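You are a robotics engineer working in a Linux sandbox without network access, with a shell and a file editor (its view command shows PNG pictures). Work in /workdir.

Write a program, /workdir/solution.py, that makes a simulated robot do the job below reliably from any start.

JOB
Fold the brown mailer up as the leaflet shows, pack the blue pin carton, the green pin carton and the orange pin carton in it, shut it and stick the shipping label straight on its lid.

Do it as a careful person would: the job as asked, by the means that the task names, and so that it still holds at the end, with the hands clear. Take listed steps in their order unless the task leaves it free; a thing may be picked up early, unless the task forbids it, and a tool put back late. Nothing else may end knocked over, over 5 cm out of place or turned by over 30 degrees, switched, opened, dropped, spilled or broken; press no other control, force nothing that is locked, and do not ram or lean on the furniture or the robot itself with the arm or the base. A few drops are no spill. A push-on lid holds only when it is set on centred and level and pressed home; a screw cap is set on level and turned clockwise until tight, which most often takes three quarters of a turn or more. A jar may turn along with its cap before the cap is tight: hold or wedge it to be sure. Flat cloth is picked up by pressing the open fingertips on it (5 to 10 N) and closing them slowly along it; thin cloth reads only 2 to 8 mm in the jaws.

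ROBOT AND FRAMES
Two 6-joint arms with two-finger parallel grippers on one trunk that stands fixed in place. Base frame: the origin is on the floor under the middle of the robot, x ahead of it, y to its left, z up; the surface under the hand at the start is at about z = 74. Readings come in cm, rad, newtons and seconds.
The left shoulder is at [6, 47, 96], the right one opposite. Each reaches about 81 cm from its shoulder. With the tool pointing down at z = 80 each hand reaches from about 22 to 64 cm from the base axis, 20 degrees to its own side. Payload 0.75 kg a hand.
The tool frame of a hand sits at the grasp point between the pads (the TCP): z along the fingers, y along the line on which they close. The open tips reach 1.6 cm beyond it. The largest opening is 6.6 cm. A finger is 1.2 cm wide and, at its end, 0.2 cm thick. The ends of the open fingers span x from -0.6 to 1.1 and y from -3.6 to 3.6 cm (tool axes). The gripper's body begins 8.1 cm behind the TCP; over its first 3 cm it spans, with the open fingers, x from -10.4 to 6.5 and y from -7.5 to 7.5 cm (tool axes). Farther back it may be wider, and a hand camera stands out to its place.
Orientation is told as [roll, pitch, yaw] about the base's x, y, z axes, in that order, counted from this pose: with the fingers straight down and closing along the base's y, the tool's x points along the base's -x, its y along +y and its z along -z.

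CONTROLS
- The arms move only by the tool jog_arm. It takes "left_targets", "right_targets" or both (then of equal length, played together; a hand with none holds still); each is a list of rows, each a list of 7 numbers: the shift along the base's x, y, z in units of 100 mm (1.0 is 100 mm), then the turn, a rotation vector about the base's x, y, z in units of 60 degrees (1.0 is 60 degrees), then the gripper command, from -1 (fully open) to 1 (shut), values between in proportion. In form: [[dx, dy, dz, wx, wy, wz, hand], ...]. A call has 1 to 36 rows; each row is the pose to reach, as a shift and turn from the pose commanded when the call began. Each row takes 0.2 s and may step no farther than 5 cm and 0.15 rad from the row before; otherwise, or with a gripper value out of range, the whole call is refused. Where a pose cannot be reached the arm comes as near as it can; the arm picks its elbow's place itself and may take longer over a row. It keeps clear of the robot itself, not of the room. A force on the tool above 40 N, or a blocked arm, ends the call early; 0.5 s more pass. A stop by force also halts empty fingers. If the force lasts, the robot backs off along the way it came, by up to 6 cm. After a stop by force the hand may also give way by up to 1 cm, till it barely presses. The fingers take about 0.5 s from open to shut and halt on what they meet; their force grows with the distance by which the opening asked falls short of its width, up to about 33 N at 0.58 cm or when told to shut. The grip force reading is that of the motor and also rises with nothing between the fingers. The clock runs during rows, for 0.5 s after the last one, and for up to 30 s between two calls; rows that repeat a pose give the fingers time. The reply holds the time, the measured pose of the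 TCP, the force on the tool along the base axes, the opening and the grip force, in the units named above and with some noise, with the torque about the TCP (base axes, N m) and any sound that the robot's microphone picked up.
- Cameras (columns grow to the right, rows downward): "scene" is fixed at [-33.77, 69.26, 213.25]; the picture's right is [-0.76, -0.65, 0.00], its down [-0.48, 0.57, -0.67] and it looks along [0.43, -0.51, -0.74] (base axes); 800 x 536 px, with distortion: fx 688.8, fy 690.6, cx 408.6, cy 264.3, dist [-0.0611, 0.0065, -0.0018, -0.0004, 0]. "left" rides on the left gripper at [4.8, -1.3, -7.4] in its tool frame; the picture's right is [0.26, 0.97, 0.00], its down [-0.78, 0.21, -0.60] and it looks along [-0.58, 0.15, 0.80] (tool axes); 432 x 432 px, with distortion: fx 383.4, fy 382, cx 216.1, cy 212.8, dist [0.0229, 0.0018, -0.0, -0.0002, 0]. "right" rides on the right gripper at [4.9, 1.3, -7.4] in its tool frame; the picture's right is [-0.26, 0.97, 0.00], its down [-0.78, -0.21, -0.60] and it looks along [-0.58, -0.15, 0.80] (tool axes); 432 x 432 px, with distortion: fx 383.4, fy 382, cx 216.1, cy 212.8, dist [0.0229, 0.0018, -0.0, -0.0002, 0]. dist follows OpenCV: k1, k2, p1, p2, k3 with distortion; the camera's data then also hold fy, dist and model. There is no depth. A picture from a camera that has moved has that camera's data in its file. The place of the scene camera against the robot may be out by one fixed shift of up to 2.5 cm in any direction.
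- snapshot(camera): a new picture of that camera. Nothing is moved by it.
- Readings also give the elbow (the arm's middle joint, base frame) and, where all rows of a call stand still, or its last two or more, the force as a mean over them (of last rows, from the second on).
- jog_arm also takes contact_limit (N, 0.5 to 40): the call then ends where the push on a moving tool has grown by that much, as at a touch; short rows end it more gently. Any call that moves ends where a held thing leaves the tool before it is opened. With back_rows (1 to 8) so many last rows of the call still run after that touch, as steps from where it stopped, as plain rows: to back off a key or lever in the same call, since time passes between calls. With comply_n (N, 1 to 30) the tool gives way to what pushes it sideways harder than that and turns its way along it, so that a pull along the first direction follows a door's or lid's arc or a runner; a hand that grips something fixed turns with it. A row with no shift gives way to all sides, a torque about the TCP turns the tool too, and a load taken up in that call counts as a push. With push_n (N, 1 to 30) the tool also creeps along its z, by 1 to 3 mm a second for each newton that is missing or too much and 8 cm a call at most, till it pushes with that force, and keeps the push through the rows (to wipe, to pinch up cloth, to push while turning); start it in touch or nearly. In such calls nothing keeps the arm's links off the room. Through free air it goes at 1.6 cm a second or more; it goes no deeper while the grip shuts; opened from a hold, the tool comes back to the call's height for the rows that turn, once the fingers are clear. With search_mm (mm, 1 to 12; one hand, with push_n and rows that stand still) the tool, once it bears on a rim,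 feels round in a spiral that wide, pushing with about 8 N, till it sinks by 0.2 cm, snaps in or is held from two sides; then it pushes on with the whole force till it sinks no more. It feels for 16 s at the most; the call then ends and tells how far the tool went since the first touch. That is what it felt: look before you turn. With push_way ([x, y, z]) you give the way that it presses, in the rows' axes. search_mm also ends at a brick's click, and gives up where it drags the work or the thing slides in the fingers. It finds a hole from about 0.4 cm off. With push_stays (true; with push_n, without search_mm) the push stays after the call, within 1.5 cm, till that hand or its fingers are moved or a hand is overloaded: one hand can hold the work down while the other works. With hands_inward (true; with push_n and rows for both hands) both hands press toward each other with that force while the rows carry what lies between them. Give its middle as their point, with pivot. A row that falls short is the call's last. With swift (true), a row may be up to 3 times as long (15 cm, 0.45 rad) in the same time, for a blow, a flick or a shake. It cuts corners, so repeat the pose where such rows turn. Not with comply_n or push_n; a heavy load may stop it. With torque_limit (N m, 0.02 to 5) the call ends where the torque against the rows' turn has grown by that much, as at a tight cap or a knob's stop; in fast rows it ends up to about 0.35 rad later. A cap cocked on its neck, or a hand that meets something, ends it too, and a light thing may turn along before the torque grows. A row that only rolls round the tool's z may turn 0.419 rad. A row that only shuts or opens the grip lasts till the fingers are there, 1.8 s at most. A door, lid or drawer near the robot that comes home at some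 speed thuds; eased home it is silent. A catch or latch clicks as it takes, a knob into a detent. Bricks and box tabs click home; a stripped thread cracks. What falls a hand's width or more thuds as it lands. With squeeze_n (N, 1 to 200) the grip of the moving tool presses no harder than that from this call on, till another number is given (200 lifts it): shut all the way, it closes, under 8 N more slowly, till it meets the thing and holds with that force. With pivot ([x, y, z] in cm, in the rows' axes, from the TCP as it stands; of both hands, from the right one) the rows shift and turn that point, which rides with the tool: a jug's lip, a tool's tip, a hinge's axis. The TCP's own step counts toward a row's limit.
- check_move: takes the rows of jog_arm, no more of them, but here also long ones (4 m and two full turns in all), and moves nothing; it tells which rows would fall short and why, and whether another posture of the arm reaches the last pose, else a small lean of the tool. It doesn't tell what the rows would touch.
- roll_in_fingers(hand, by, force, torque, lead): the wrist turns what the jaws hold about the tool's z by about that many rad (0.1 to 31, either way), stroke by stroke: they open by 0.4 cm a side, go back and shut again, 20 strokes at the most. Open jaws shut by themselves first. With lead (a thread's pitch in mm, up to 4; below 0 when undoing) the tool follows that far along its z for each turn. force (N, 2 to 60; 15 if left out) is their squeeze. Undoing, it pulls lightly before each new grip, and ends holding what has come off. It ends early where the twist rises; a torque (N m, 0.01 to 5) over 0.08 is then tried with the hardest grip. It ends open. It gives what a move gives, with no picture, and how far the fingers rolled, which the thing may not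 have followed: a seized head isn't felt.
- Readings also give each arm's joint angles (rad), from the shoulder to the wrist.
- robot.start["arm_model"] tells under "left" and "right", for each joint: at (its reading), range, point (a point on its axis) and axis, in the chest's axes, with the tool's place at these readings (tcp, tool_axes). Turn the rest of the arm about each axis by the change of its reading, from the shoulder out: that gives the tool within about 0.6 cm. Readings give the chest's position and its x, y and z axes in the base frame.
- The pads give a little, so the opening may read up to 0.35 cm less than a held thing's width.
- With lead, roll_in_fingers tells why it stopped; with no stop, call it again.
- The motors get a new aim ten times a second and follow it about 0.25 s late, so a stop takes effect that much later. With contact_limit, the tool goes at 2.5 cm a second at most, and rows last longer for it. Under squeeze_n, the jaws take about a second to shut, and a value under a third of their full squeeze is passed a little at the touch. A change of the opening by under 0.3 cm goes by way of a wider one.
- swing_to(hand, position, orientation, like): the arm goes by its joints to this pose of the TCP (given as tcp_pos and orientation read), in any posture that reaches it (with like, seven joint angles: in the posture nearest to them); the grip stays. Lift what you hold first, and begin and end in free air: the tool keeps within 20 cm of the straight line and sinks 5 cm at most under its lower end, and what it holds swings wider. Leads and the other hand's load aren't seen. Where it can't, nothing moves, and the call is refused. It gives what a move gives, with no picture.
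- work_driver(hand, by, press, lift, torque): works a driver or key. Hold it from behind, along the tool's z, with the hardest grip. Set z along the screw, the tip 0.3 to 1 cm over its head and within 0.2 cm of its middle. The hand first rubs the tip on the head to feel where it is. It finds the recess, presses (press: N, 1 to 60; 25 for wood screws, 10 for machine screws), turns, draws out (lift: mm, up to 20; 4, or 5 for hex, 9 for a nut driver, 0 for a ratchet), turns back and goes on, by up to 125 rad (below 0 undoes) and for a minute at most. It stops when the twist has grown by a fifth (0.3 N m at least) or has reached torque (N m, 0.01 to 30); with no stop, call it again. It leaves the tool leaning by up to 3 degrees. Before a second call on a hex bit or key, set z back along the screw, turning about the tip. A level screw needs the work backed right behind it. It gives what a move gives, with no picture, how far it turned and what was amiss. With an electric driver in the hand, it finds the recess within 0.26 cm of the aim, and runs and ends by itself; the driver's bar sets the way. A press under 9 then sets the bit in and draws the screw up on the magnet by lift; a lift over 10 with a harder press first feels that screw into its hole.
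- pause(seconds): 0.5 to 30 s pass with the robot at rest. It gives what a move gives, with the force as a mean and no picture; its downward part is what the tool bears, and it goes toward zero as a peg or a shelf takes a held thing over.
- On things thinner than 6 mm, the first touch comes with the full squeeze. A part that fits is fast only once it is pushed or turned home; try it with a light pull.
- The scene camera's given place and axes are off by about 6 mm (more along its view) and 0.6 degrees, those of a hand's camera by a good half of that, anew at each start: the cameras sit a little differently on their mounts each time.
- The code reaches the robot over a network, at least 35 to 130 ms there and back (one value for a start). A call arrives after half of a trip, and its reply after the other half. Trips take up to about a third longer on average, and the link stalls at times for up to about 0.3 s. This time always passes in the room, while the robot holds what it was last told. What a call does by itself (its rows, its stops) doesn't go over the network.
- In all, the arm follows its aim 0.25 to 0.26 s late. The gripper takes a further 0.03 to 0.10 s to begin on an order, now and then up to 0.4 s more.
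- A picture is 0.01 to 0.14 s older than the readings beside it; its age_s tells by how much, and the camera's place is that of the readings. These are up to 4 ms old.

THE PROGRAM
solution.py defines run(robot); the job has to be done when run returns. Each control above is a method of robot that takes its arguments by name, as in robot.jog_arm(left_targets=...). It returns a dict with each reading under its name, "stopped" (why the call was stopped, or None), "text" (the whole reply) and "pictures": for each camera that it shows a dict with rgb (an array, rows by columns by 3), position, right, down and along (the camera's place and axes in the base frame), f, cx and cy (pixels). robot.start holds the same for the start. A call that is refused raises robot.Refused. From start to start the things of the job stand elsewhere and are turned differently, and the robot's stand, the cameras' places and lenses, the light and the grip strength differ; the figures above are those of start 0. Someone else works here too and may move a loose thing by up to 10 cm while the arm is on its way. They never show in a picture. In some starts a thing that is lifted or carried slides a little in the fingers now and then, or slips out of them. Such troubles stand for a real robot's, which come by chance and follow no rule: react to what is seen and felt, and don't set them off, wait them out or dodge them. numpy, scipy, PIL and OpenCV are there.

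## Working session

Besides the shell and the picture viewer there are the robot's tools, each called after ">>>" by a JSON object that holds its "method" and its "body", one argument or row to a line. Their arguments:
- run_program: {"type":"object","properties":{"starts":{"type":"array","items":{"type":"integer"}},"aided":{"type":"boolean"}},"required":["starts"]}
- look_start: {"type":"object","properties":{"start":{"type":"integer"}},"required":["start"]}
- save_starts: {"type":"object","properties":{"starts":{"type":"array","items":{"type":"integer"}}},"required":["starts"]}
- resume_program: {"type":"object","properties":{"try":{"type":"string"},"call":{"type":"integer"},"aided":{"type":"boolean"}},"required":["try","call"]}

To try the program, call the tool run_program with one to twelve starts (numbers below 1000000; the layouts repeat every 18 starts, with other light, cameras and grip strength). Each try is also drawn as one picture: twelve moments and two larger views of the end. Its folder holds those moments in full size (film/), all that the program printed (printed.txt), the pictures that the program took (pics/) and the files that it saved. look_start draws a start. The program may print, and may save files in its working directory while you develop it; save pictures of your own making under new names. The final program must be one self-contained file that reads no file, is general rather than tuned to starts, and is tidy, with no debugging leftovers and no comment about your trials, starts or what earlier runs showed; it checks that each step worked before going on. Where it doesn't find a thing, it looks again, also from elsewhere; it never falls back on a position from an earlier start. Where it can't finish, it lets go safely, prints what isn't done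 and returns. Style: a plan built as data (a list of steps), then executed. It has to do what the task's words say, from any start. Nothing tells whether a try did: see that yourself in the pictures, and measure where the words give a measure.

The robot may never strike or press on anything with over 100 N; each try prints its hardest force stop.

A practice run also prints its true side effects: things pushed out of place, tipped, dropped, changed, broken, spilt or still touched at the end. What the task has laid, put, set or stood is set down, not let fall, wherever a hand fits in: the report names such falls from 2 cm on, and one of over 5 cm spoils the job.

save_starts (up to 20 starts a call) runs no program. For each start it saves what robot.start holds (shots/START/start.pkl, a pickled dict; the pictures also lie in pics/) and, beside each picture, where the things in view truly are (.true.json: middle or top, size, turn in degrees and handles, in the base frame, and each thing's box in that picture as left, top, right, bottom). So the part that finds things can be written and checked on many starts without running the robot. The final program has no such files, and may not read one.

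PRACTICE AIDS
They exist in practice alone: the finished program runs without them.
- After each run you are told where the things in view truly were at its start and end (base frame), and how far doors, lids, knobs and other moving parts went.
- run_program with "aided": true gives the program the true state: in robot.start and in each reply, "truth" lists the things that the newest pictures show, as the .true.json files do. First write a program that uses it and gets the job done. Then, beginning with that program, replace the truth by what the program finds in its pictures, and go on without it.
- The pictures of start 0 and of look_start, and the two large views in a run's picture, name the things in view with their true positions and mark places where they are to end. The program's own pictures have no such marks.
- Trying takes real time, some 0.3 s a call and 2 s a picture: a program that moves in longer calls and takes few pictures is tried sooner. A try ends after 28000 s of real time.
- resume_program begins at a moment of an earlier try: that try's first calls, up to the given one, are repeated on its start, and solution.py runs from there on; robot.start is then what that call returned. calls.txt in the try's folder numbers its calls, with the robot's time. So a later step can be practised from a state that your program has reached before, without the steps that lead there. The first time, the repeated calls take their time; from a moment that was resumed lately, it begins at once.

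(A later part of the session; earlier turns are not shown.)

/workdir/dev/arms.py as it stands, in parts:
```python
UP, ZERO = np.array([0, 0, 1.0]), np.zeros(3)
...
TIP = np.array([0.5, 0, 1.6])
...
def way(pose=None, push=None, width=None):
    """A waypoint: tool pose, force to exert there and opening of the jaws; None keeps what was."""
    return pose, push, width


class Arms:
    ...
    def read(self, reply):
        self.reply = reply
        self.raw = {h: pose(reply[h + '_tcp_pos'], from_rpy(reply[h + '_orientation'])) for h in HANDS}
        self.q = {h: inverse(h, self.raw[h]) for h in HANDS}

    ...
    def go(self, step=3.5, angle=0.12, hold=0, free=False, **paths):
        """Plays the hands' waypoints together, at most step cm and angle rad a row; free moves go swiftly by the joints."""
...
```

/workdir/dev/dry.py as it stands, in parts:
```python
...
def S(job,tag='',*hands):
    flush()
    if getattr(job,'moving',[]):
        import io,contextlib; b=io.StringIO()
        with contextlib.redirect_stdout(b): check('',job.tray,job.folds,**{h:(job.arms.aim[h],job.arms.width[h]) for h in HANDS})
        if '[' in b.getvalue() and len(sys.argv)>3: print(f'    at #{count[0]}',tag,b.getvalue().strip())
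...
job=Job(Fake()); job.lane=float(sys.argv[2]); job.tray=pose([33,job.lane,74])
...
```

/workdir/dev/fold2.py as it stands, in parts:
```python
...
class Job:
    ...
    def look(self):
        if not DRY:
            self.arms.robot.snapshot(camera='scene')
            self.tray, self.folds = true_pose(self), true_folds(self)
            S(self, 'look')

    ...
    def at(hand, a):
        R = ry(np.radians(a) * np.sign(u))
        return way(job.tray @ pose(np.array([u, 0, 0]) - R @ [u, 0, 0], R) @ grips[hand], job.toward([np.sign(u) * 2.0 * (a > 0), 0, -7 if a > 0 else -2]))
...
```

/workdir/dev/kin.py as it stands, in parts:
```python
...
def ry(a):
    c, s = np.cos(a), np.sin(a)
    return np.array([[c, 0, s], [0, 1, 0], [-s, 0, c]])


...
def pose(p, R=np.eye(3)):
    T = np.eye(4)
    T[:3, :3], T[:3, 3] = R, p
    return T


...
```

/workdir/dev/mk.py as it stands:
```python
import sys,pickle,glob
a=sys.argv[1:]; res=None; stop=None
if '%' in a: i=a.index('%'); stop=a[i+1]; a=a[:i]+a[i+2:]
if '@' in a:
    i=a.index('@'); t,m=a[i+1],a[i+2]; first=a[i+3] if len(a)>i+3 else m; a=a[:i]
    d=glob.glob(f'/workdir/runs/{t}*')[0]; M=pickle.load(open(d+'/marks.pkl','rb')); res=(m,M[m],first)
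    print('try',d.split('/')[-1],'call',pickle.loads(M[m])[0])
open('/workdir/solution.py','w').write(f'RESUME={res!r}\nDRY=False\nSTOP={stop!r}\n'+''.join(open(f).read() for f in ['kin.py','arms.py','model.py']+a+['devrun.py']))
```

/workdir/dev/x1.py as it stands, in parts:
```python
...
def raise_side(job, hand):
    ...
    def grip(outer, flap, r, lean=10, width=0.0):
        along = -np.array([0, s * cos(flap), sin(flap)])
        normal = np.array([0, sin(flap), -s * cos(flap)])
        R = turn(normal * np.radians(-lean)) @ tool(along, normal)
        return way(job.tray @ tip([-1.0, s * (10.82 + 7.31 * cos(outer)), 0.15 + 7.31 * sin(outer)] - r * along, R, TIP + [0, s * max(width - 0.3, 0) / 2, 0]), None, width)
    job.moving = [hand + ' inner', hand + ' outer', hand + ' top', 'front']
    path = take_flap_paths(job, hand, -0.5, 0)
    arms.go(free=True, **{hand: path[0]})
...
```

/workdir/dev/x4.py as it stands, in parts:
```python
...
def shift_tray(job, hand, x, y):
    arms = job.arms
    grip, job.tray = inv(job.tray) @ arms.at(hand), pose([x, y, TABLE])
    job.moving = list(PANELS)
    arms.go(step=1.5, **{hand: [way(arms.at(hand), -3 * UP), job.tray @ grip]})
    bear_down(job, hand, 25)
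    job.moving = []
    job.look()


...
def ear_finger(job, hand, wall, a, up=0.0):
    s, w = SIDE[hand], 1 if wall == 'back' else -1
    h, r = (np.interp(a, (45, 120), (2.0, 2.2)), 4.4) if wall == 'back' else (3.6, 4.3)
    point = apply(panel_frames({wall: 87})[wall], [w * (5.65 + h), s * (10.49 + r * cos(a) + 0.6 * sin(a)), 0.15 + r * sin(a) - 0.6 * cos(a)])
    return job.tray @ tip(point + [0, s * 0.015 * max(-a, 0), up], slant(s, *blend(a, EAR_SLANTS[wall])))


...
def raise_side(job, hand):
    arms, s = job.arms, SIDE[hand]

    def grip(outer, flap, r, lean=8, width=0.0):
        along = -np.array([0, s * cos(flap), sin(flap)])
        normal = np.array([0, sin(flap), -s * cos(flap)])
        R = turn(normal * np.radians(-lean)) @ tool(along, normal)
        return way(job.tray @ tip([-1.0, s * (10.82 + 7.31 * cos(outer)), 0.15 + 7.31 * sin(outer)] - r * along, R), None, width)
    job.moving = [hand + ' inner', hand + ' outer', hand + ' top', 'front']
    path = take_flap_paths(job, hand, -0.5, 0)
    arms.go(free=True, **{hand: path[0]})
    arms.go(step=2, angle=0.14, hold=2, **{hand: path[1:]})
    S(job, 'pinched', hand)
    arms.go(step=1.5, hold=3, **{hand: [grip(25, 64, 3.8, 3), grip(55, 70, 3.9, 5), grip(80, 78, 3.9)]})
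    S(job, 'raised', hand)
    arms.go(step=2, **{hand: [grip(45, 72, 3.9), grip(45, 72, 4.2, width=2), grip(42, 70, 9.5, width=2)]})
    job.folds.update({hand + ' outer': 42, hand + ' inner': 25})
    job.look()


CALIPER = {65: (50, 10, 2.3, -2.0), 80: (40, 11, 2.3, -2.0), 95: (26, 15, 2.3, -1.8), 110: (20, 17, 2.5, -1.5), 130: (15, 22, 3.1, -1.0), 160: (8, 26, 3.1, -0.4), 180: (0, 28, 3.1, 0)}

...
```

```bash
cd /workdir; cat dev/kin.py; ls runs | tail -3; cat runs/034*/out.txt | cut -c1-200; ls start0 start0/pics; cat start0/pics/000_scene.json | head -40
```

```text
import numpy as np
import cv2
from scipy.spatial.transform import Rotation as Rot

HANDS = ('left', 'right')
SIDE = {'left': 1.0, 'right': -1.0}
DOWN = np.diag([-1.0, 1.0, -1.0])
LINK_TO_TOOL = np.array([[0.0, 0, 1], [0, 1, 0], [-1, 0, 0]])
Q_LOW = np.array([-3.054, -1.815, 0.035, -3.054, -1.832, -3.054])
Q_HIGH = np.array([3.054, 1.221, 3.106, 3.054, 2.199, 3.054])
UPPER, BEND, FORE, WRIST = np.hypot(6, 30), np.arctan2(6, 30), 30.0, 19.97


def rx(a):
    c, s = np.cos(a), np.sin(a)
    return np.array([[1, 0, 0], [0, c, -s], [0, s, c]])


def ry(a):
    c, s = np.cos(a), np.sin(a)
    return np.array([[c, 0, s], [0, 1, 0], [-s, 0, c]])


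def rz(a):
    c, s = np.cos(a), np.sin(a)
    return np.array([[c, -s, 0], [s, c, 0], [0, 0, 1]])


def turn(w):
    return cv2.Rodrigues(np.asarray(w, float))[0]


def rotvec(R):
    return Rot.from_matrix(R).as_rotvec()


def unit(v):
    v = np.asarray(v, float)
    return v / np.linalg.norm(v)


def pose(p, R=np.eye(3)):
    T = np.eye(4)
    T[:3, :3], T[:3, 3] = R, p
    return T


def inv(T):
    return pose(-T[:3, :3].T @ T[:3, 3], T[:3, :3].T)


def apply(T, pts):
    return np.asarray(pts, float) @ T[:3, :3].T + T[:3, 3]


def from_rpy(o):
    return rz(o[2]) @ ry(o[1]) @ rx(o[0]) @ DOWN


def forward(hand, q, links=False):
    s = -SIDE[hand]
    shoulder = np.array([6.0, -47.0 * s, 96.0])
    A = rz(s * q[0])
    elbow = shoulder + A @ ry(q[1] + BEND) @ [0, 0, UPPER]
    B = A @ ry(q[1] + q[2] - np.pi / 2)
    wrist = elbow + B[:, 0] * FORE
    R = B @ rx(s * q[3]) @ ry(q[4]) @ rx(s * q[5]) @ LINK_TO_TOOL
    T = pose(wrist + R[:, 2] * WRIST, R)
    return (T, shoulder, elbow, wrist) if links else T


def inverse(hand, T):
    s = -SIDE[hand]
    d = T[:3, 3] - T[:3, 2] * WRIST - [6.0, -47.0 * s, 96.0]
    az, r, n = np.arctan2(d[1], d[0]), np.hypot(d[0], d[1]), np.linalg.norm(d)
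    c = (UPPER ** 2 + n * n - FORE ** 2) / (2 * UPPER * n)
    if abs(c) > 1:
        return None
    up = np.arctan2(r, d[2]) - np.arccos(c)
    fore = np.arctan2(UPPER * np.cos(up) - d[2], r - UPPER * np.sin(up))
    W = (rz(az) @ ry(fore)).T @ T[:3, :3] @ LINK_TO_TOOL.T
    return np.array([s * az, up - BEND, fore + np.pi / 2 - up + BEND,
                     s * np.arctan2(W[1, 0], -W[2, 0]), np.arccos(np.clip(W[0, 0], -1, 1)),
                     s * np.arctan2(W[0, 1], W[0, 2])])
032_start7
033_start7
034_start7
== shift_tray_left_42_3 call 63 t 115.9
[66] bears l: e[-0.02 -0.03  0.  ] F[ 2. -6. 24.] w0.23 | [42.3, 3.1, 74.2] y1 t0 front=85 back=77 Li=29 Lbe=-17 Ri=35 Rbe~-12
[67] look | [42.3, 3.1, 74.2] y1 t0 front=85 back=77 Li=29 Lbe=-17 Ri=35 Rbe~-12
== ear_right_back call 67 t 119.7
[70] ear 15 r: e[ 0.18 -0.16 -0.32] F[ 6.  2. -4.] w0.0 | [42.3, 3.1, 74.2] y1 t0 front=84 back=82 Li~29 Lbe~-17 Ri=35 Rbe=23
[71] ear 45 r: e[ 0.27 -0.03 -0.2 ] F[ 5.  1. -2.] w0.0 | [42.3, 3.1, 74.2] y1 t0 front=84 back=83 Li~29 Lbe~-17 Ri=35 Rbe=48
[72] ear 105 r: e[ 0.01  0.14 -0.1 ] F[ 0. -1.  1.] w0.0 | [42.3, 3.1, 74.2] y1 t0 front=84 back=83 Li~29 Lbe~-17 Ri=35 Rbe=37
[73] ear 170 r: e[-0.08  0.04 -0.08] F[-4. -2.  1.] w0.0 | [42.3, 3.1, 74.2] y1 t0 front=84 back=83 Li~29 Lbe~-17 Ri~35 Rbe=37
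[77] look | [42.3, 3.1, 74.2] y1 t0 front=83 back=83 Li~29 Lbe~-17 Ri=35 Rbe=37
== ear_right_front call 77 t 138.0
[80] ear 15 r: e[ 0.   -0.01 -0.19] F[-3. -2.  2.] w0.0 | [42.3, 3.1, 74.2] y1 t0 front=83 back=83 Li~29 Lbe~-17 Ri=35 Rfe=5 Rbe=37
[81] ear 45 r: e[-0.19 -0.04 -0.24] F[-4. -3.  2.] w0.0 | [42.3, 3.1, 74.2] y1 t0 front=83 back=83 Li~29 Lbe~-17 Ri=35 Rfe=31 Rbe=37
[82] ear 105 r: e[ 0.13 -0.07 -0.31] F[-3. -3.  1.] w0.0 | [42.3, 3.1, 74.2] y1 t0 front=83 back=83 Li~29 Lbe~-17 Ri=35 Rfe=101 Rbe=37
[83] ear 170 r: e[ 1.29 -0.88  0.05] F[ 4. -2.  1.] w0.0 | [42.3, 3.1, 74.2] y1 t0 front=82 back=83 Li~29 Lbe~-17 Ri=35 Rfe=160 Rbe=37
[87] look | [42.3, 3.1, 74.2] y1 t0 front=82 back=83 Li~29 Lbe=-17 Ri=35 Rfe=88 Rbe~37
== push_lid_right call 87 t 151.9
[90] look | [42.3, 3.1, 74.2] y1 t0 front=82 back=91 Li=29 Lbe=-17 Ri~35 Rfe~88 Rbe~37
== raise_side_right call 90 t 160.6
[92] pinched r: e[-0.02  0.26 -0.2 ] F[-1. -1.  1.] w0.21 | [42.3, 3.1, 74.2] y1 t0 front=82 back=90 Li~29 Lbe~-17 Ro=3 Rt=6 Ri=54 Rfe=88 Rbe=37
[93] raised r: e[-0.28 -0.03 -0.7 ] F[-5. -5. -4.] w0.21 | [42.4, 3.1, 74.4] y1 t3 front=84 back~90 Li~29 Lbe~-17 Ro=76 Rt=-3 Ri=6 Rfe=88 Rbe=81
[95] look | [42.4, 3.1, 74.2] y1 t0 front=82 back=70 Li~29 Lbe~-17 Ro=29 Ri=28 Rfe=88 Rbe~81
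== roll_side_right call 95 t 171.4
[97] near r: e[-0.03 -0.22 -0.38] F[-0. -2. -3.] w6.57 l: e[-0.25  0.1  -0.1 ] F[ 0. -1. 20.] w0.29 | [42.5, 3.3, 74.2] y2 t0 front=82 back~70 Li~29 Lbe~-16 Ro=83 Ri=28 Rfe=88 Rbe=86
[98] bend 65 r: e[ 0.41 -0.36 -0.04] F[-3. -5.  3.] w5.73 l: e[-0.25  0.11 -0.1 ] F[-0. -1. 22.] w0.29 | [42.5, 3.3, 74.2] y2 t0 front=82 back~70 Li~29 Lbe~-16 Ro=91 Rt=10 Ri=52 Rfe=97 Rbe=92
[99] bend 95 r: e[0.16 0.14 0.04] F[-2. -4.  2.] w5.35 l: e[-0.25  0.11 -0.1 ] F[-0. -0. 21.] w0.29 | [42.5, 3.3, 74.2] y2 t0 front=82 back=64 Li~29 Lbe~-16 Ro=90 Rt=13 Ri=83 Rfe=90 Rbe=90
[100] bend 130 r: e[-0.04  0.24 -0.  ] F[-2. -6.  4.] w3.76 l: e[-0.24  0.11 -0.11] F[-0.  1. 21.] w0.29 | [42.5, 3.3, 74.2] y2 t0 front=82 back=64 Li~29 Lbe~-16 Ro=90 Rt=8 Ri=122 Rfe=90 Rbe=90
[101] bend 160 r: e[-0.48  0.58  0.06] F[-5. -5.  6.] w2.39 l: e[-0.2   0.13 -0.11] F[ 1. -0. 20.] w0.29 | [42.6, 3.4, 74.1] y2 t0 front=82 back=64 Li~29 Lbe~-16 Ro=90 Rt=22 Ri=127 Rfe=90 Rbe=90
== seat_right call 101 t 181.1
[102] squeezed 1.6 r: e[-0.66  0.68  0.17] F[-7. -6.  8.] w2.16 | [42.7, 3.5, 74.1] y3 t0 front=82 back=64 Li~29 Lbe~-16 Ro=90 Rt=31 Ri=123 Rfe=90 Rbe=90
[103] squeezed 1.1 r: e[-0.65  0.92  0.17] F[-3.  3.  4.] w2.18 | [42.7, 3.5, 74.1] y3 t0 front=82 back=64 Li~29 Lbe~-16 Ro=90 Rt=31 Ri=122 Rfe=90 Rbe=90
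[104] squeezed 0.0 r: e[-0.64  0.96  0.17] F[-1.  6.  4.] w2.18 | [42.7, 3.5, 74.1] y3 t0 front=82 back=64 Li~29 Lbe~-16 Ro=90 Rt=32 Ri=122 Rfe=90 Rbe=90
[105] squeezed 1.6 r: e[-0.62  0.67  0.17] F[-7. -5.  5.] w2.16 | [42.7, 3.5, 74.1] y3 t0 front=82 back=64 Li~29 Lbe~-16 Ro=90 Rt=32 Ri=122 Rfe=90 Rbe=90
[106] squeezed 0.0 r: e[-0.62  0.97  0.17] F[-1.  4.  2.] w2.16 | [42.7, 3.5, 74.1] y3 t0 front=82 back=64 Li~29 Lbe~-16 Ro=90 Rt=33 Ri=121 Rfe=90 Rbe=90
[107] loose r: e[-0.45  0.86  0.17] F[ 1.  5. -0.] w3.51 | [42.7, 3.5, 74.1] y3 t0 front=82 back=64 Li~29 Lbe~-16 Ro=90 Rt=26 Ri=120 Rfe=90 Rbe=89
[110] look | [42.6, 3.4, 74.2] y2 t0 front=82 back=66 Li=29 Lbe=-12 Ro~45 Rt=16 Ri=70 Rfe=88 Rbe~65
== leave_left call 110 t 192.0
[112] look | [43.5, 3.5, 74.2] y0 t0 front=52 back~66 Li~29 Lbe=-15 Ro=39 Rt=16 Ri=70 Rfe=88 Rbe~65
== end call 112 t 194.5
start0:
pics

start0/pics:
000_left.json
000_left.png
000_right.json
000_right.png
000_scene.json
000_scene.png
{"position": [-33.77, 69.26, 213.25], "right": [-0.7605, -0.6493, 0.0], "down": [-0.4838, 0.5666, -0.667], "along": [0.4331, -0.5073, -0.745], "f": 688.8, "cx": 408.6, "cy": 264.3, "fy": 690.6, "dist": [-0.0611, 0.0065, -0.0018, -0.0004, 0], "model": "radial", "age_s": 0.014}
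```

```bash
cd /workdir/dev; python3 - <<'E'
s=open('x4.py').read()
s=s.replace("""    arms.go(step=1.5, **{hand: [way(arms.at(hand), -3 * UP), job.tray @ grip]})
""","""    foot = [-5.65, 0, 0.15]
    R = ry(np.radians(6))
    arms.go(step=1.5, **{hand: [way(arms.at(hand), -3 * UP), job.tray @ pose(foot - R @ foot, R) @ grip]})
""")
s=s.replace("(np.interp(a, (45, 120), (2.0, 2.2)), 4.4)","(np.interp(a, (45, 120), (2.0, 2.2)), np.interp(a, (40, 65, 110, 150), (4.4, 3.6, 3.4, 3.9)))")
open('x4.py','w').write(s)
E
python3 mk.py fold2.py x1.py x4.py % raise_side_right @ 033 ear_right_back shift_tray_left_42_3
```

```text
try 033_start7 call 63
```

>>> {"method": "resume_program", "body": {
  "try": "033_start7",
  "call": 63,
  "aided": true
}}

```text
start 7: the program ran to its end; ended at 161 s after 27 calls; force stops 0; side effects: mailer front is still touched; picture: runs/035_start7/film.png
truly, at the start (base frame, cm): brown mailer middle [34.5, -1.0, 74.1], turned -88.0 degrees; blue pin carton middle [51.0, 28.6, 74.8], turned -180.0 degrees; brown mailer inside top [34.9, -1.0, 74.3], turned -88.0 degrees; green pin carton middle [52.8, 21.8, 74.8], turned -9.0 degrees; orange pin carton middle [55.2, 35.8, 74.8], turned -17.0 degrees; shipping label middle [43.1, -52.7, 81.5], turned -108.0 degrees; brown mailer right outer wall middle [35.1, -15.5, 74.1], turned to -0.0 degrees (shut 90.0, open 0.0); brown mailer left inner wall middle [33.7, 21.4, 74.1], turned to 0.0 degrees (shut 90.0, open 0.0); brown mailer right front ear middle [25.8, -14.4, 74.1], turned to -0.0 degrees (shut 90.0, open 0.0); brown mailer left wall top middle [33.8, 17.5, 74.1], turned to 0.0 degrees (shut 90.0, open 0.0); brown mailer right wall top middle [35.2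, -19.5, 74.1], turned to 0.0 degrees (shut 90.0, open 0.0); brown mailer front wall middle [25.2, -1.4, 74.1], turned to -0.0 degrees (shut 90.0, open 0.0); brown mailer right back ear middle [44.2, -13.7, 74.1], turned to 0.0 degrees (shut 90.0, open 0.0); brown mailer left outer wall middle [34.0, 13.5, 74.1], turned to -0.0 degrees (shut 90.0, open 0.0); brown mailer back wall middle [43.8, -0.7, 74.1], turned to -0.0 degrees (shut 90.0, open 0.0); brown mailer left back ear middle [43.2, 12.3, 74.1], turned to 0.0 degrees (shut 90.0, open 0.0)
truly, at the end (base frame, cm): brown mailer middle [41.9, 3.1, 74.1], turned -91.0 degrees; blue pin carton middle [34.3, 48.1, 74.8], turned -90.0 degrees; green pin carton middle [26.4, 47.9, 74.8], turned 90.0 degrees; orange pin carton middle [42.4, 48.6, 74.8], turned -91.0 degrees; shipping label middle [43.1, -52.7, 81.5], turned -108.0 degrees; brown mailer left front ear middle [36.6, 16.2, 77.7], turned to 0.1 degrees (shut 90.0, open 0.0); brown mailer front wall middle [36.4, 3.2, 77.8], turned to 92.3 degrees (shut 90.0, open 0.0); brown mailer left outer wall middle [42.1, 17.6, 74.2], turned to 0.3 degrees (shut 90.0, open 0.0); brown mailer back wall middle [47.5, 3.1, 77.8], turned to 91.2 degrees (shut 90.0, open 0.0); brown mailer left back ear middle [48.4, 16.0, 77.7], turned to -17.1 degrees (shut 90.0, open 0.0); brown mailer left lid wing middle [47.3, 15.5, 86.9], turned to 0.1 degrees (shut 90.0, open 0.0); brown mailer left wall top middle [42.2, 21.6, 74.2], turned to 0.5 degrees (shut 90.0, open 0.0); brown mailer lid middle [47.2, 3.1, 86.9], turned to 1.3 degrees (shut 90.0, open 0.0); brown mailer right lid wing middle [47.1, -9.4, 86.9], turned to 0.1 degrees (shut 90.0, open 0.0); brown mailer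 left inner wall middle [42.2, 25.0, 76.0], turned to 29.2 degrees (shut 90.0, open 0.0); brown mailer right front ear middle [38.8, -7.6, 77.6], turned to 84.4 degrees (shut 90.0, open 0.0)
truly, parts that move: brown mailer right outer wall turns from 90 (shut) to 0 (open) degrees: -0 at the start, -0 to 0.2 on the way, 0.1 at the end; brown mailer left inner wall turns from 90 (shut) to 0 (open) degrees: 0 at the start, 0 to 29.2 on the way, 29.2 at the end; brown mailer right front ear turns from 90 (shut) to 0 (open) degrees: -0 at the start, -0 to 153.2 on the way, 84.4 at the end; brown mailer left wall top turns from 90 (shut) to 0 (open) degrees: 0 at the start, 0 to 0.6 on the way, 0.5 at the end; brown mailer right wall top turns from 90 (shut) to 0 (open) degrees: 0 at the start, 0 to 1.2 on the way, 1.1 at the end; brown mailer front wall turns from 90 (shut) to 0 (open) degrees: -0 at the start, -0 to 93.2 on the way, 92.3 at the end; brown mailer right back ear turns from 90 (shut) to 0 (open) degrees: 0 at the start, -18 to 149.7 on the way, 81.4 at the end; brown mailer left outer wall turns from 90 (shut) to 0 (open) degrees: -0 at the start, -0 to 0.5 on the way, 0.3 at the end
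```

```bash
cd /workdir; cat $(ls -d runs/* | tail -1)/out.txt | cut -c1-200
```

```text
== shift_tray_left_42_3 call 63 t 115.9
[66] bears l: e[0.05 0.01 0.  ] F[ 3. -5. 24.] w0.21 | [42.3, 3.2, 74.2] y1 t0 front=93 back=77 Li=29 Lbe=-17 Ri=35 Rbe~-12
[67] look | [42.3, 3.2, 74.2] y1 t0 front=93 back=77 Li=29 Lbe=-17 Ri=35 Rbe~-12
== ear_right_back call 67 t 119.8
[70] ear 15 r: e[ 0.24 -0.12 -0.36] F[ 6.  1. -3.] w0.0 | [42.3, 3.2, 74.2] y1 t0 front=93 back=81 Li~29 Lbe~-17 Ri=35 Rbe=22
[71] ear 45 r: e[ 0.22 -0.05 -0.23] F[ 5.  2. -3.] w0.0 | [42.3, 3.2, 74.2] y1 t0 front=93 back=83 Li~29 Lbe~-17 Ri=35 Rbe=48
[72] ear 105 r: e[ 0.21 -0.15 -0.13] F[ 0. -1.  2.] w0.0 | [42.3, 3.2, 74.2] y1 t0 front=92 back=83 Li~29 Lbe~-17 Ri=35 Rbe=96
[73] ear 170 r: e[-0.19  0.08 -0.15] F[-4. -2.  2.] w0.0 | [42.3, 3.2, 74.2] y1 t0 front=92 back=79 Li~29 Lbe~-17 Ri~35 Rbe=149
[77] look | [42.3, 3.2, 74.2] y1 t0 front=92 back=79 Li~29 Lbe~-17 Ri=35 Rbe=81
== ear_right_front call 77 t 137.9
[80] ear 15 r: e[ 0.1  -0.05 -0.22] F[-2. -3.  2.] w0.0 | [42.3, 3.2, 74.2] y1 t0 front=92 back=79 Li~29 Lbe=-17 Ri=35 Rbe=81
[81] ear 45 r: e[-0.14 -0.12 -0.23] F[-4. -3.  2.] w0.0 | [42.3, 3.2, 74.2] y1 t0 front=92 back=79 Li~29 Lbe=-17 Ri=35 Rfe=24 Rbe=81
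[82] ear 105 r: e[ 0.14 -0.17 -0.33] F[-4. -4.  1.] w0.0 | [42.3, 3.2, 74.2] y1 t0 front=92 back=79 Li~29 Lbe~-17 Ri=35 Rfe=101 Rbe=81
[83] ear 170 r: e[ 1.63 -1.18  0.04] F[ 4. -4.  1.] w0.0 | [42.0, 3.1, 74.2] y-1 t0 front=92 back=79 Li~29 Lbe~-17 Ri=35 Rfe=153 Rbe=81
[87] look | [41.9, 3.1, 74.1] y-1 t0 front=92 back=79 Li~29 Lbe=-17 Ri=35 Rfe=84 Rbe~81
== push_lid_right call 87 t 152.1
[90] look | [41.9, 3.1, 74.1] y-1 t0 front=92 back=91 Li=29 Lbe=-17 Ri~35 Rfe=84 Rbe~81
== raise_side_right call 90 t 160.6
```

```bash
cd /workdir/dev; python3 mk.py fold2.py x1.py x4.py @ 035 raise_side_right
```

```text
try 035_start7 call 90
```

>>> {"method": "resume_program", "body": {
  "try": "035_start7",
  "call": 90,
  "aided": true
}}

```text
start 7: the program ran to its end; ended at 195 s after 22 calls; force stops 0; side effects: none; picture: runs/036_start7/film.png
truly, at the start (base frame, cm): brown mailer middle [34.5, -1.0, 74.1], turned -88.0 degrees; blue pin carton middle [51.0, 28.6, 74.8], turned -180.0 degrees; brown mailer inside top [34.9, -1.0, 74.3], turned -88.0 degrees; green pin carton middle [52.8, 21.8, 74.8], turned -9.0 degrees; orange pin carton middle [55.2, 35.8, 74.8], turned -17.0 degrees; shipping label middle [43.1, -52.7, 81.5], turned -108.0 degrees; brown mailer right outer wall middle [35.1, -15.5, 74.1], turned to -0.0 degrees (shut 90.0, open 0.0); brown mailer left inner wall middle [33.7, 21.4, 74.1], turned to 0.0 degrees (shut 90.0, open 0.0); brown mailer right front ear middle [25.8, -14.4, 74.1], turned to -0.0 degrees (shut 90.0, open 0.0); brown mailer left wall top middle [33.8, 17.5, 74.1], turned to 0.0 degrees (shut 90.0, open 0.0); brown mailer right wall top middle [35.2, -19.5, 74.1], turned to 0.0 degrees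 (shut 90.0, open 0.0); brown mailer front wall middle [25.2, -1.4, 74.1], turned to -0.0 degrees (shut 90.0, open 0.0); brown mailer right back ear middle [44.2, -13.7, 74.1], turned to 0.0 degrees (shut 90.0, open 0.0); brown mailer left outer wall middle [34.0, 13.5, 74.1], turned to -0.0 degrees (shut 90.0, open 0.0); brown mailer back wall middle [43.8, -0.7, 74.1], turned to -0.0 degrees (shut 90.0, open 0.0); brown mailer left back ear middle [43.2, 12.3, 74.1], turned to 0.0 degrees (shut 90.0, open 0.0)
truly, at the end (base frame, cm): brown mailer middle [44.1, 3.4, 74.1], turned -90.0 degrees; blue pin carton middle [34.3, 48.1, 74.8], turned -90.0 degrees; brown mailer inside top [44.5, 3.4, 74.3], turned -90.0 degrees; green pin carton middle [26.4, 47.9, 74.8], turned 90.0 degrees; orange pin carton middle [42.4, 48.6, 74.8], turned -91.0 degrees; shipping label middle [43.1, -52.7, 81.5], turned -108.0 degrees; brown mailer left front ear middle [36.2, 16.4, 76.9], turned to 0.1 degrees (shut 90.0, open 0.0); brown mailer front wall middle [36.2, 3.4, 77.0], turned to 51.9 degrees (shut 90.0, open 0.0); brown mailer left lid wing middle [51.6, 15.9, 86.7], turned to 0.1 degrees (shut 90.0, open 0.0); brown mailer left outer wall middle [44.0, 17.9, 74.1], turned to -0.0 degrees (shut 90.0, open 0.0); brown mailer right wall top middle [44.1, -12.2, 80.1], turned to 22.9 degrees (shut 90.0, open 0.0); brown mailer right inner wall middle [44.1, -9.3, 82.4], turned to 73.2 degrees (shut 90.0, open 0.0); brown mailer lid middle [51.6, 3.5, 86.8], turned to 0.6 degrees (shut 90.0, open 0.0); brown mailer left back ear middle [51.0, 16.4, 77.5], turned to -17.4 degrees (shut 90.0, open 0.0); brown mailer left wall top middle [44.0, 21.9, 74.2], turned to 0.5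 degrees (shut 90.0, open 0.0); brown mailer back wall middle [50.3, 3.5, 77.8], turned to 81.1 degrees (shut 90.0, open 0.0)
truly, parts that move: brown mailer right outer wall turns from 90 (shut) to 0 (open) degrees: -0 at the start, -0 to 90.4 on the way, 51.2 at the end; brown mailer left inner wall turns from 90 (shut) to 0 (open) degrees: 0 at the start, 0 to 29.2 on the way, 29.2 at the end; brown mailer right front ear turns from 90 (shut) to 0 (open) degrees: -0 at the start, -0 to 153.2 on the way, 87.8 at the end; brown mailer left wall top turns from 90 (shut) to 0 (open) degrees: 0 at the start, 0 to 0.6 on the way, 0.5 at the end; brown mailer right wall top turns from 90 (shut) to 0 (open) degrees: 0 at the start, -3.4 to 49.4 on the way, 22.9 at the end; brown mailer front wall turns from 90 (shut) to 0 (open) degrees: -0 at the start, -0 to 93.2 on the way, 51.9 at the end; brown mailer right back ear turns from 90 (shut) to 0 (open) degrees: 0 at the start, -18 to 149.7 on the way, 81.6 at the end; brown mailer left outer wall turns from 90 (shut) to 0 (open) degrees: -0 at the start, -0 to 0.5 on the way, -0 at the end
```

```bash
cd /workdir; cat $(ls -d runs/* | tail -1)/out.txt | cut -c1-200
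```

```text
== raise_side_right call 90 t 160.7
[92] pinched r: e[ 0.07  0.28 -0.24] F[-1. -0.  1.] w0.21 | [41.9, 3.1, 74.2] y-1 t0 front=92 back=91 Li~29 Lbe=-17 Ro=2 Rt=6 Ri=55 Rfe=84 Rbe=81
[93] raised r: e[-0.25 -0.03 -0.76] F[-4. -5. -4.] w0.21 | [41.9, 3.1, 74.3] y-1 t1 front=92 back=86 Li~29 Lbe=-17 Ro=77 Rt=-3 Ri=6 Rfe=89 Rbe=88
[95] look | [41.9, 3.1, 74.1] y-1 t0 front=92 back=85 Li~29 Lbe=-17 Ro=35 Ri=25 Rfe~89 Rbe~88
== roll_side_right call 95 t 171.2
[97] near r: e[-0.07 -0.12 -0.39] F[-0. -2. -3.] w6.55 l: e[-0.15  0.11 -0.08] F[ 1. -2. 20.] w0.21 | [41.9, 3.1, 74.2] y-1 t0 front=92 back=83 Li~29 Lbe=-17 Ro=85 Ri=26 Rfe=89 Rbe=88
[98] bend 65 r: e[ 0.37 -0.28 -0.06] F[-3. -4.  2.] w5.71 l: e[-0.15  0.11 -0.08] F[ 0. -2. 21.] w0.21 | [42.0, 3.1, 74.1] y-1 t0 front=92 back=83 Li~29 Lbe=-17 Ro=90 Rt=11 Ri=55 Rfe=90 Rbe=90
[99] bend 95 r: e[ 0.15  0.09 -0.06] F[-3. -5.  2.] w5.33 l: e[-0.15  0.12 -0.08] F[ 1. -1. 22.] w0.21 | [42.0, 3.1, 74.1] y-1 t0 front=92 back=83 Li~29 Lbe=-17 Ro=90 Rt=12 Ri=85 Rfe=90 Rbe=90
[100] bend 130 r: e[ 0.05  0.18 -0.02] F[-2. -4.  3.] w3.99 l: e[-0.14  0.15 -0.09] F[ 0. -1. 22.] w0.23 | [42.1, 3.3, 74.1] y0 t0 front=91 back=83 Li~29 Lbe~-17 Ro=89 Rt=8 Ri=120 Rfe=90 Rbe=89
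[101] bend 160 r: e[-0.3   0.35 -0.07] F[-5. -5.  5.] w2.04 l: e[-0.13  0.16 -0.07] F[ 1. -0. 21.] w0.23 | [42.2, 3.4, 74.1] y1 t0 front=91 back=83 Li~29 Lbe~-17 Ro=90 Rt=20 Ri=135 Rfe=90 Rbe=90
== seat_right call 101 t 181.2
[102] squeezed 1.6 r: e[-0.55  0.43 -0.06] F[-6. -7.  4.] w1.74 | [42.3, 3.4, 74.1] y1 t0 front=91 back=83 Li~29 Lbe~-17 Ro=90 Rt=33 Ri=129 Rfe=90 Rbe=90
[103] squeezed 1.1 r: e[-0.45  0.54 -0.07] F[1. 4. 1.] w1.39 | [42.4, 3.5, 74.1] y2 t0 front=91 back=83 Li~29 Lbe~-17 Ro=90 Rt=40 Ri=128 Rfe=90 Rbe=90
[104] squeezed 0.0 r: e[-0.43  0.43 -0.09] F[0. 3. 0.] w1.01 | [42.4, 3.5, 74.1] y2 t0 front=91 back=84 Li~29 Lbe~-17 Ro=90 Rt=49 Ri=125 Rfe=90 Rbe=90
[105] squeezed 1.6 r: e[-0.29  0.35 -0.07] F[-4. -4.  3.] w1.64 | [42.4, 3.5, 74.1] y2 t0 front=91 back=84 Li~29 Lbe~-17 Ro=90 Rt=41 Ri=125 Rfe=90 Rbe=90
[106] squeezed 0.0 r: e[-0.22  0.46 -0.08] F[-0.  4. -0.] w1.07 | [42.4, 3.5, 74.1] y2 t0 front=91 back=84 Li~29 Lbe~-17 Ro=90 Rt=48 Ri=125 Rfe=90 Rbe=90
[107] loose r: e[-0.16  0.45 -0.13] F[ 1.  5. -0.] w3.49 | [42.4, 3.5, 74.1] y2 t0 front=91 back=84 Li~29 Lbe~-17 Ro=89 Rt=37 Ri=117 Rfe=90 Rbe=89
[110] look | [42.3, 3.4, 74.2] y1 t0 front=92 back=84 Li~29 Lbe=-17 Ro~51 Rt=23 Ri=74 Rfe~88 Rbe~82
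== leave_left call 110 t 192.1
[112] look | [44.1, 3.4, 74.1] y0 t0 front=52 back=81 Li~29 Lbe=-17 Ro~51 Rt=23 Ri=73 Rfe~88 Rbe~82
== end call 112 t 194.7
```

```bash
cd /workdir; for r in 028 029 030 031; do echo "#### $r"; cat runs/$r*/out.txt | cut -c1-220 | sed 's/ l: e.*w0\.[0-9]* |/ |/' | grep -v "^==" | tail -14; done
```

```text
#### 028
Traceback (most recent call last):
  File "solution.py", line 887, in run
    p[0](job,*p[1:])
    ~~~~^^^^^^^^^^^^
  File "solution.py", line 797, in roll_side
    arms.go(step=1.2, **{hand: [caliper(b, d=d) for b, d in stage]})
    ~~~~~~~^^^^^^^^^^^^^^^^^^^^^^^^^^^^^^^^^^^^^^^^^^^^^^^^^^^^^^^^^
  File "solution.py", line 208, in go
    self.send({h: commands[h][first:first + 36] for h in HANDS}, free)
    ~~~~~~~~~^^^^^^^^^^^^^^^^^^^^^^^^^^^^^^^^^^^^^^^^^^^^^^^^^^^^^^^^^
  File "solution.py", line 243, in send
    raise Trouble(f'the arms were stopped: {self.reply["stopped"]}')
<run_path>.Trouble: the arms were stopped: stopped in row 4 (left hand): the arm was blocked; the commanded pose is now the measured one

#### 029
[107] at (18, 108) | [44.0, 2.8, 74.1] y0 t0 front=88 back=76 Lo=16 Lt=84 Li=12 Lfe=92 Lbe=85 Ri~30
[108] at (40, 108) | [44.0, 2.8, 74.1] y0 t0 front=88 back=76 Lo=35 Lt=67 Li=12 Lfe=92 Lbe=85 Ri~30
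[110] look | [44.0, 2.8, 74.1] y0 t0 front=88 back=76 Lo=41 Lt=42 Li=24 Lfe=92 Lbe~85 Ri~30
[112] near | [44.0, 2.8, 74.1] y0 t0 front=88 back=75 Lo=73 Lt=42 Li=25 Lfe=92 Lbe~85 Ri~30
[113] bend 70 | [44.1, 2.7, 74.2] y0 t0 front=88 back=75 Lo=90 Lt=42 Li=29 Lfe=92 Lbe~85 Ri~30
[114] bend 110 | [44.2, 2.7, 74.1] y-1 t0 front=87 back=75 Lo=90 Lt=62 Li=45 Lfe=92 Lbe~85 Ri~30
[115] bend 150 | [44.3, 2.6, 74.1] y-1 t0 front=87 back=75 Lo=90 Lt=52 Li=92 Lfe=92 Lbe~85 Ri~30
[116] bend 165 | [44.3, 2.6, 74.1] y-1 t0 front=87 back=75 Lo=90 Lt=48 Li=106 Lfe=92 Lbe~85 Ri~30
[117] squeezed l: e[ 0.33 -0.5   0.33] F[ 2. -2.  1.] w2.44 | [44.3, 2.5, 74.1] y-1 t0 front=88 back=76 Lo=90 Lt=47 Li=112 Lfe=92 Lbe~85 Ri~30
[118] squeezed l: e[ 0.32 -0.16 -0.19] F[ 6. -6. 22.] w1.78 | [44.3, 2.5, 74.1] y-1 t0 front=87 back=76 Lo=90 Lt=51 Li=117 Lfe=90 Lbe~85 Ri~30
[119] squeezed | [44.3, 2.6, 74.1] y-1 t0 front=87 back=77 Lo=90 Lt=55 Li=123 Lfe=90 Lbe~85 Ri~30
[120] loose l: e[-0.3  -0.49 -0.5 ] F[-1. -2. -3.] w3.51 | [44.3, 2.7, 74.1] y-1 t0 front=87 back=78 Lo=90 Lt=41 Li=117 Lfe=90 Lbe~85 Ri~30
[123] look | [44.3, 2.7, 74.1] y-1 t0 front=87 back=78 Lo~51 Lt=40 Li=70 Lfe~90 Lbe~85 Ri=30
[125] look | [44.6, 2.7, 74.1] y0 t0 front=71 back~75 Lo=51 Lt=40 Li=70 Lfe~90 Lbe~85 Ri=30
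#### 030
[68] look | [44.5, 2.9, 74.2] y1 t0 front=71 back=73 Li~29 Ri=30
[70] front 120 | [44.5, 2.9, 74.1] y1 t0 front=111 back=73 Li~29 Ri=30
[71] front 135 | [44.5, 2.9, 74.1] y1 t0 front=126 back=73 Li~29 Ri=30
[72] front 145 | [44.5, 2.9, 74.1] y1 t0 front=133 back=73 Li~29 Ri=30 Rfe=-11
[73] front 155 | [44.6, 2.8, 74.2] y0 t0 front=139 back=73 Li~29 Lfe=-8 Ri=30 Rfe=-26
[74] front 165 | [45.1, 2.7, 74.1] y-2 t0 front=145 back=73 Li~29 Lfe=-20 Ri=30 Rfe=-38
[75] front 175 | [45.2, 2.6, 74.1] y-2 t0 front=153 back=73 Li~29 Lfe=-45 Ri=30 Rfe=-52
[76] front 185 | [45.2, 2.6, 74.1] y-2 t0 front=161 back=73 Li~29 Lfe=-76 Ri=30 Rfe=-76
[77] held | [45.3, 2.6, 74.1] y-2 t0 front=161 back=73 Li~29 Lfe=-77 Ri=30 Rfe=-77
[79] look | [45.3, 2.6, 74.2] y-2 t0 front=95 back=73 Li~29 Lfe=-43 Ri=30 Rfe=-43
[81] look | [45.3, 2.6, 74.2] y-2 t0 front=95 back=73 Li~29 Lfe=-43 Ri=30 Rfe=-43
#### 031
[119] holder off l: e[ 0.69 -0.27  0.43] F[ 2. -2.  9.] w2.31 | [44.1, 2.7, 74.1] y0 t0 front=80 back=76 Lo=90 Lt=47 Li=113 Lfe=89 Lbe=89 Ri~30
[122] look | [43.8, 2.6, 74.2] y-2 t1 front=80 back=78 lid=8 Lo=90 Lt=50 Li~116 Lfe=90 Lbe=90 Ri~30
[123] lid 86 | [43.0, 2.2, 74.3] y-5 t1 front=80 back=78 lid=10 tuck=3 Lo=90 Lt=52 Li~116 Lfe=90 Lbe=90 Ri~30
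[124] lid 92 | [42.2, 2.0, 74.5] y-9 t1 front=80 back=78 lid=10 tuck=4 Lo=90 Lt=53 Li~116 Lfe=90 Lbe=90 Ri~30
[125] lid 98 | [41.3, 1.9, 74.6] y-13 t2 front=80 back=79 lid=11 tuck=6 Lo=90 Lt=54 Li~116 Lfe=90 Lbe=90 Ri~30
[126] look | [41.3, 1.9, 74.6] y-13 t2 front=80 back=79 lid=11 tuck=6 Lo=90 Lt=54 Li~116 Lfe=90 Lbe=90 Ri~30
[127] loosened l: e[ 0.04 -0.07 -0.04] F[-1.  2. -1.] w2.1 | [39.2, 1.7, 74.3] y-23 t1 front=80 back=79 lid=4 tuck=2 Lo=90 Lt=48 Li~116 Lfe=90 Lbe=90 Ri~30
[128] squeezed | [39.4, 1.4, 74.1] y-21 t0 front=80 back=80 lid=7 tuck=2 Lo=90 Lt=57 Li~116 Lfe=90 Lbe=90 Ri~30
[129] loosened l: e[-0.04  0.23 -0.57] F[-0.  1. -2.] w1.68 | [39.1, 2.0, 74.4] y-24 t1 front=80 back=80 lid=2 tuck=2 Lo=90 Lt=54 Li~116 Lfe=90 Lbe=90 Ri~30
[130] squeezed | [39.6, 1.8, 74.2] y-21 t0 front=80 back=80 lid=6 tuck=3 Lo=90 Lt=58 Li~116 Lfe=90 Lbe=90 Ri~30
[131] loosened l: e[-0.14 -0.02 -0.5 ] F[-2.  1. -2.] w1.43 | [39.1, 1.6, 74.4] y-23 t1 front=80 back=81 lid=2 tuck=2 Lo=90 Lt=57 Li~116 Lfe=90 Lbe=90 Ri~30
[132] squeezed | [39.4, 1.5, 74.2] y-20 t0 front=81 back=81 lid=5 tuck=3 Lo=90 Lt=60 Li~116 Lfe=90 Lbe=90 Ri~30
[133] loose l: e[-0.11  0.14 -0.53] F[ 0.  2. -3.] w3.49 | [39.5, 2.9, 74.4] y-25 t1 front=80 back=81 Lo=89 Lt=56 Li~116 Lfe=89 Lbe=89 Ri~30
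[135] look | [39.5, 2.9, 74.4] y-24 t3 front=80 back=80 Lo=89 Lt=56 Li~116 Lfe=89 Lbe~89 Ri~30
```

```bash
cd /workdir/dev; python3 - <<'E'
s=open('x4.py').read()
a=s.index("    arms.go(step=1.5, hold=3, **{hand: [grip(25, 64, 3.8, 3)")
b=s.index("CALIPER =")
s=s[:a]+"""    arms.go(step=1.5, **{hand: [grip(25, 64, 3.8, 3), grip(55, 72, 3.9, 5), grip(76, 80, 3.9, 5)]})
    S(job, 'raised', hand)
    arms.go(step=1.5, **{hand: [grip(72, 80, 3.9, 5, 2), grip(66, 78, 3.9, 5, 5.5), grip(66, 76, 1.5, 5, 5.5), grip(66, 76, -0.1, 5, 5.5)]})
    S(job, 'deep', hand)
    arms.go(hold=3, step=0.7, **{hand: grip(66, 76, -0.1, 5)})
    S(job, 'clamped', hand)
    for stage in (((45, 92),), ((14, 108),), ((36, 108),)):
        arms.go(step=1.5, **{hand: [grip(o, f, -0.1) for o, f in stage]})
        S(job, f'at {stage[-1]}', hand)
    arms.go(step=2.5, **{hand: [grip(36, 108, 0.5, 10, 2.0), grip(36, 105, 4, 10, 3.0), grip(34, 100, 9.5, 10, 3.0)]})
    job.folds.update({hand + ' outer': 36, hand + ' top': 45, hand + ' inner': 20})
    job.look()


"""+s[b:]
s=s.replace("- r * along, R), None, width)\n    job.moving = [hand + ' inner', hand + ' outer', hand + ' top', 'front']\n    path","- r * along, R, TIP + [0, s * max(width - 0.3, 0) / 2, 0]), None, width)\n    job.moving = [hand + ' inner', hand + ' outer', hand + ' top', 'front']\n    path")
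open('x4.py','w').write(s)
E
python3 dry.py fold2.py,x1.py,x4.py 3 | tail -22 | cut -c1-200;  python3 mk.py fold2.py x1.py x4.py @ 035 raise_side_right
```

```text
== shift_tray ('left', 42, 3) 55 # 22
== ear ('right', 'back') 59 # 25
  #29 line 680 ear n=2: [r right inner 0.7 finger@0] [r right wing 0.3 cam@1]
  #30 line 680 ear n=9: [r right wing 0.0 cam@0] [r right inner 0.0 stub@5]
  #31 line 680 ear n=10: [r right wing 0.0 cam@3] [r back 0.3 finger@9] [r lid 0.4 rail@9]
  #32 line 684 ear n=14: [r right wing 0.0 cam@2] [r right inner 0.7 stub@11]
== ear ('right', 'front') 76 # 33
  #38 line 680 ear n=6: [r right inner 0.7 rail@0]
  #39 line 680 ear n=6: [r right back ear 0.7 finger@3] [r front 0.0 finger@4]
  #40 line 684 ear n=6: [r front 0.0 finger@0] [r right back ear 0.7 finger@1]
== push_lid ('right',) 89 # 41
== raise_side ('right',) 98 # 43
  #45 line 712 raise_side n=9: [r feeder 0.3 rail@2]
  #50 line 721 raise_side n=3: [r right wing 0.0 stub@0]
  #51 line 721 raise_side n=2: [r lid 0.2 stub@1] [r right wing 0.0 stub@0] [r tuck 0.2 stub@1]
  #52 line 723 raise_side n=6: [r lid 0.0 stub@0] [r tuck 0.0 stub@0] [r right wing 0.0 stub@0]
== roll_side ('right',) 114 # 52
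  #58 line 748 roll_side n=2: [r right front ear 0.6 finger@1]
== seat ('right',) 124 # 58
  #59 line 757 seat n=5: [r right front ear 0.4 finger@1]
== leave ('left',) 135 # 66
end 137.54999999999998
try 035_start7 call 90
```

>>> {"method": "resume_program", "body": {
  "try": "035_start7",
  "call": 90,
  "aided": true
}}

```text
start 7: the program ran to its end; ended at 172 s after 5 calls; force stops 0; side effects: mailer front is still touched; mailer right side is still touched; mailer right roll is still touched; mailer right inner is still touched; picture: runs/037_start7/film.png
truly, at the start (base frame, cm): brown mailer middle [34.5, -1.0, 74.1], turned -88.0 degrees; blue pin carton middle [51.0, 28.6, 74.8], turned -180.0 degrees; brown mailer inside top [34.9, -1.0, 74.3], turned -88.0 degrees; green pin carton middle [52.8, 21.8, 74.8], turned -9.0 degrees; orange pin carton middle [55.2, 35.8, 74.8], turned -17.0 degrees; shipping label middle [43.1, -52.7, 81.5], turned -108.0 degrees; brown mailer right outer wall middle [35.1, -15.5, 74.1], turned to -0.0 degrees (shut 90.0, open 0.0); brown mailer left inner wall middle [33.7, 21.4, 74.1], turned to 0.0 degrees (shut 90.0, open 0.0); brown mailer right front ear middle [25.8, -14.4, 74.1], turned to -0.0 degrees (shut 90.0, open 0.0); brown mailer left wall top middle [33.8, 17.5, 74.1], turned to 0.0 degrees (shut 90.0, open 0.0); brown mailer right wall top middle [35.2, -19.5, 74.1], turned to 0.0 degrees (shut 90.0, open 0.0); brown mailer front wall middle [25.2, -1.4, 74.1], turned to -0.0 degrees (shut 90.0, open 0.0); brown mailer right back ear middle [44.2, -13.7, 74.1], turned to 0.0 degrees (shut 90.0, open 0.0); brown mailer left outer wall middle [34.0, 13.5, 74.1], turned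 to -0.0 degrees (shut 90.0, open 0.0); brown mailer back wall middle [43.8, -0.7, 74.1], turned to -0.0 degrees (shut 90.0, open 0.0); brown mailer left back ear middle [43.2, 12.3, 74.1], turned to 0.0 degrees (shut 90.0, open 0.0)
truly, at the end (base frame, cm): brown mailer middle [42.0, 3.1, 74.2], turned -91.0 degrees; blue pin carton middle [34.3, 48.1, 74.8], turned -90.0 degrees; green pin carton middle [26.4, 47.9, 74.8], turned 90.0 degrees; orange pin carton middle [42.4, 48.6, 74.8], turned -91.0 degrees; shipping label middle [43.1, -52.7, 81.5], turned -108.0 degrees; brown mailer right wall top middle [41.8, -10.4, 81.4], turned to 4.1 degrees (shut 90.0, open 0.0); brown mailer right inner wall middle [41.8, -11.0, 85.3], turned to 8.4 degrees (shut 90.0, open 0.0); brown mailer right outer wall middle [41.8, -9.0, 77.7], turned to 69.5 degrees (shut 90.0, open 0.0); brown mailer right front ear middle [38.8, -7.4, 77.6], turned to 88.8 degrees (shut 90.0, open 0.0); brown mailer left front ear middle [36.6, 16.2, 77.6], turned to 0.1 degrees (shut 90.0, open 0.0); brown mailer front wall middle [36.5, 3.2, 77.8], turned to 92.2 degrees (shut 90.0, open 0.0); brown mailer right back ear middle [45.4, -7.6, 78.0], turned to 85.7 degrees (shut 90.0, open 0.0); brown mailer right lid wing middle [48.8, -9.4, 86.9], turned to 0.1 degrees (shut 90.0, open 0.0); brown mailer left outer wall middle [42.1, 17.6, 74.2], turned to 0.5 degrees (shut 90.0, open 0.0); brown mailer back wall middle [48.0, 3.0, 77.8], turned to 83.7 degrees (shut 90.0, open 0.0); brown mailer left back ear middle [48.9, 15.9, 77.6], turned to -17.1 degrees (shut 90.0, open 0.0)
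truly, parts that move: brown mailer right outer wall turns from 90 (shut) to 0 (open) degrees: -0 at the start, -0 to 73.9 on the way, 69.5 at the end; brown mailer left inner wall turns from 90 (shut) to 0 (open) degrees: 0 at the start, 0 to 29.2 on the way, 29.2 at the end; brown mailer right front ear turns from 90 (shut) to 0 (open) degrees: -0 at the start, -0 to 89 on the way, 88.8 at the end; brown mailer left wall top turns from 90 (shut) to 0 (open) degrees: 0 at the start, 0 to 0.5 on the way, 0.5 at the end; brown mailer right wall top turns from 90 (shut) to 0 (open) degrees: 0 at the start, 0 to 4.1 on the way, 4.1 at the end; brown mailer front wall turns from 90 (shut) to 0 (open) degrees: -0 at the start, -0 to 92.4 on the way, 92.2 at the end; brown mailer right back ear turns from 90 (shut) to 0 (open) degrees: 0 at the start, 0 to 85.7 on the way, 85.7 at the end; brown mailer left outer wall turns from 90 (shut) to 0 (open) degrees: -0 at the start, -0 to 0.7 on the way, 0.5 at the end
```

```bash
cd /workdir; cat $(ls -d runs/* | tail -1)/out.txt | cut -c1-200
```

```text
== raise_side_right call 90 t 160.7
[92] pinched r: e[ 0.05  0.26 -0.19] F[-2. -1.  1.] w0.21 | [41.9, 3.1, 74.2] y-1 t0 front=92 back=91 Li~29 Lbe=-17 Ro=3 Ri=54 Rfe=84 Rbe~81
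[93] raised r: e[-0.21  0.07 -0.76] F[-3. -5. -4.] w0.21 | [41.9, 3.1, 74.2] y-1 t1 front=92 back=86 Li~29 Lbe=-17 Ro=74 Ri=10 Rfe=89 Rbe~81
[94] deep r: e[0.35 0.04 0.6 ] F[-2. -4. 10.] w5.61 | [41.9, 3.1, 74.1] y-1 t0 front=92 back=84 Li~29 Lbe=-17 Ro=66 Ri=34 Rfe=89 Rbe~81
   ! 95 ['stopped in row 4 (right hand): the held thing left the tool; the commanded pose is now the measured one']
Traceback (most recent call last):
  File "solution.py", line 1113, in run
    p[0](job,*p[1:])
    ~~~~^^^^^^^^^^^^
  File "solution.py", line 1006, in raise_side
    arms.go(hold=3, step=0.7, **{hand: grip(66, 76, -0.1, 5)})
    ~~~~~~~^^^^^^^^^^^^^^^^^^^^^^^^^^^^^^^^^^^^^^^^^^^^^^^^^^^
  File "solution.py", line 208, in go
    self.send({h: commands[h][first:first + 36] for h in HANDS}, free)
    ~~~~~~~~~^^^^^^^^^^^^^^^^^^^^^^^^^^^^^^^^^^^^^^^^^^^^^^^^^^^^^^^^^
  File "solution.py", line 243, in send
    raise Trouble(f'the arms were stopped: {self.reply["stopped"]}')
<run_path>.Trouble: the arms were stopped: stopped in row 4 (right hand): the held thing left the tool; the commanded pose is now the measured one
```

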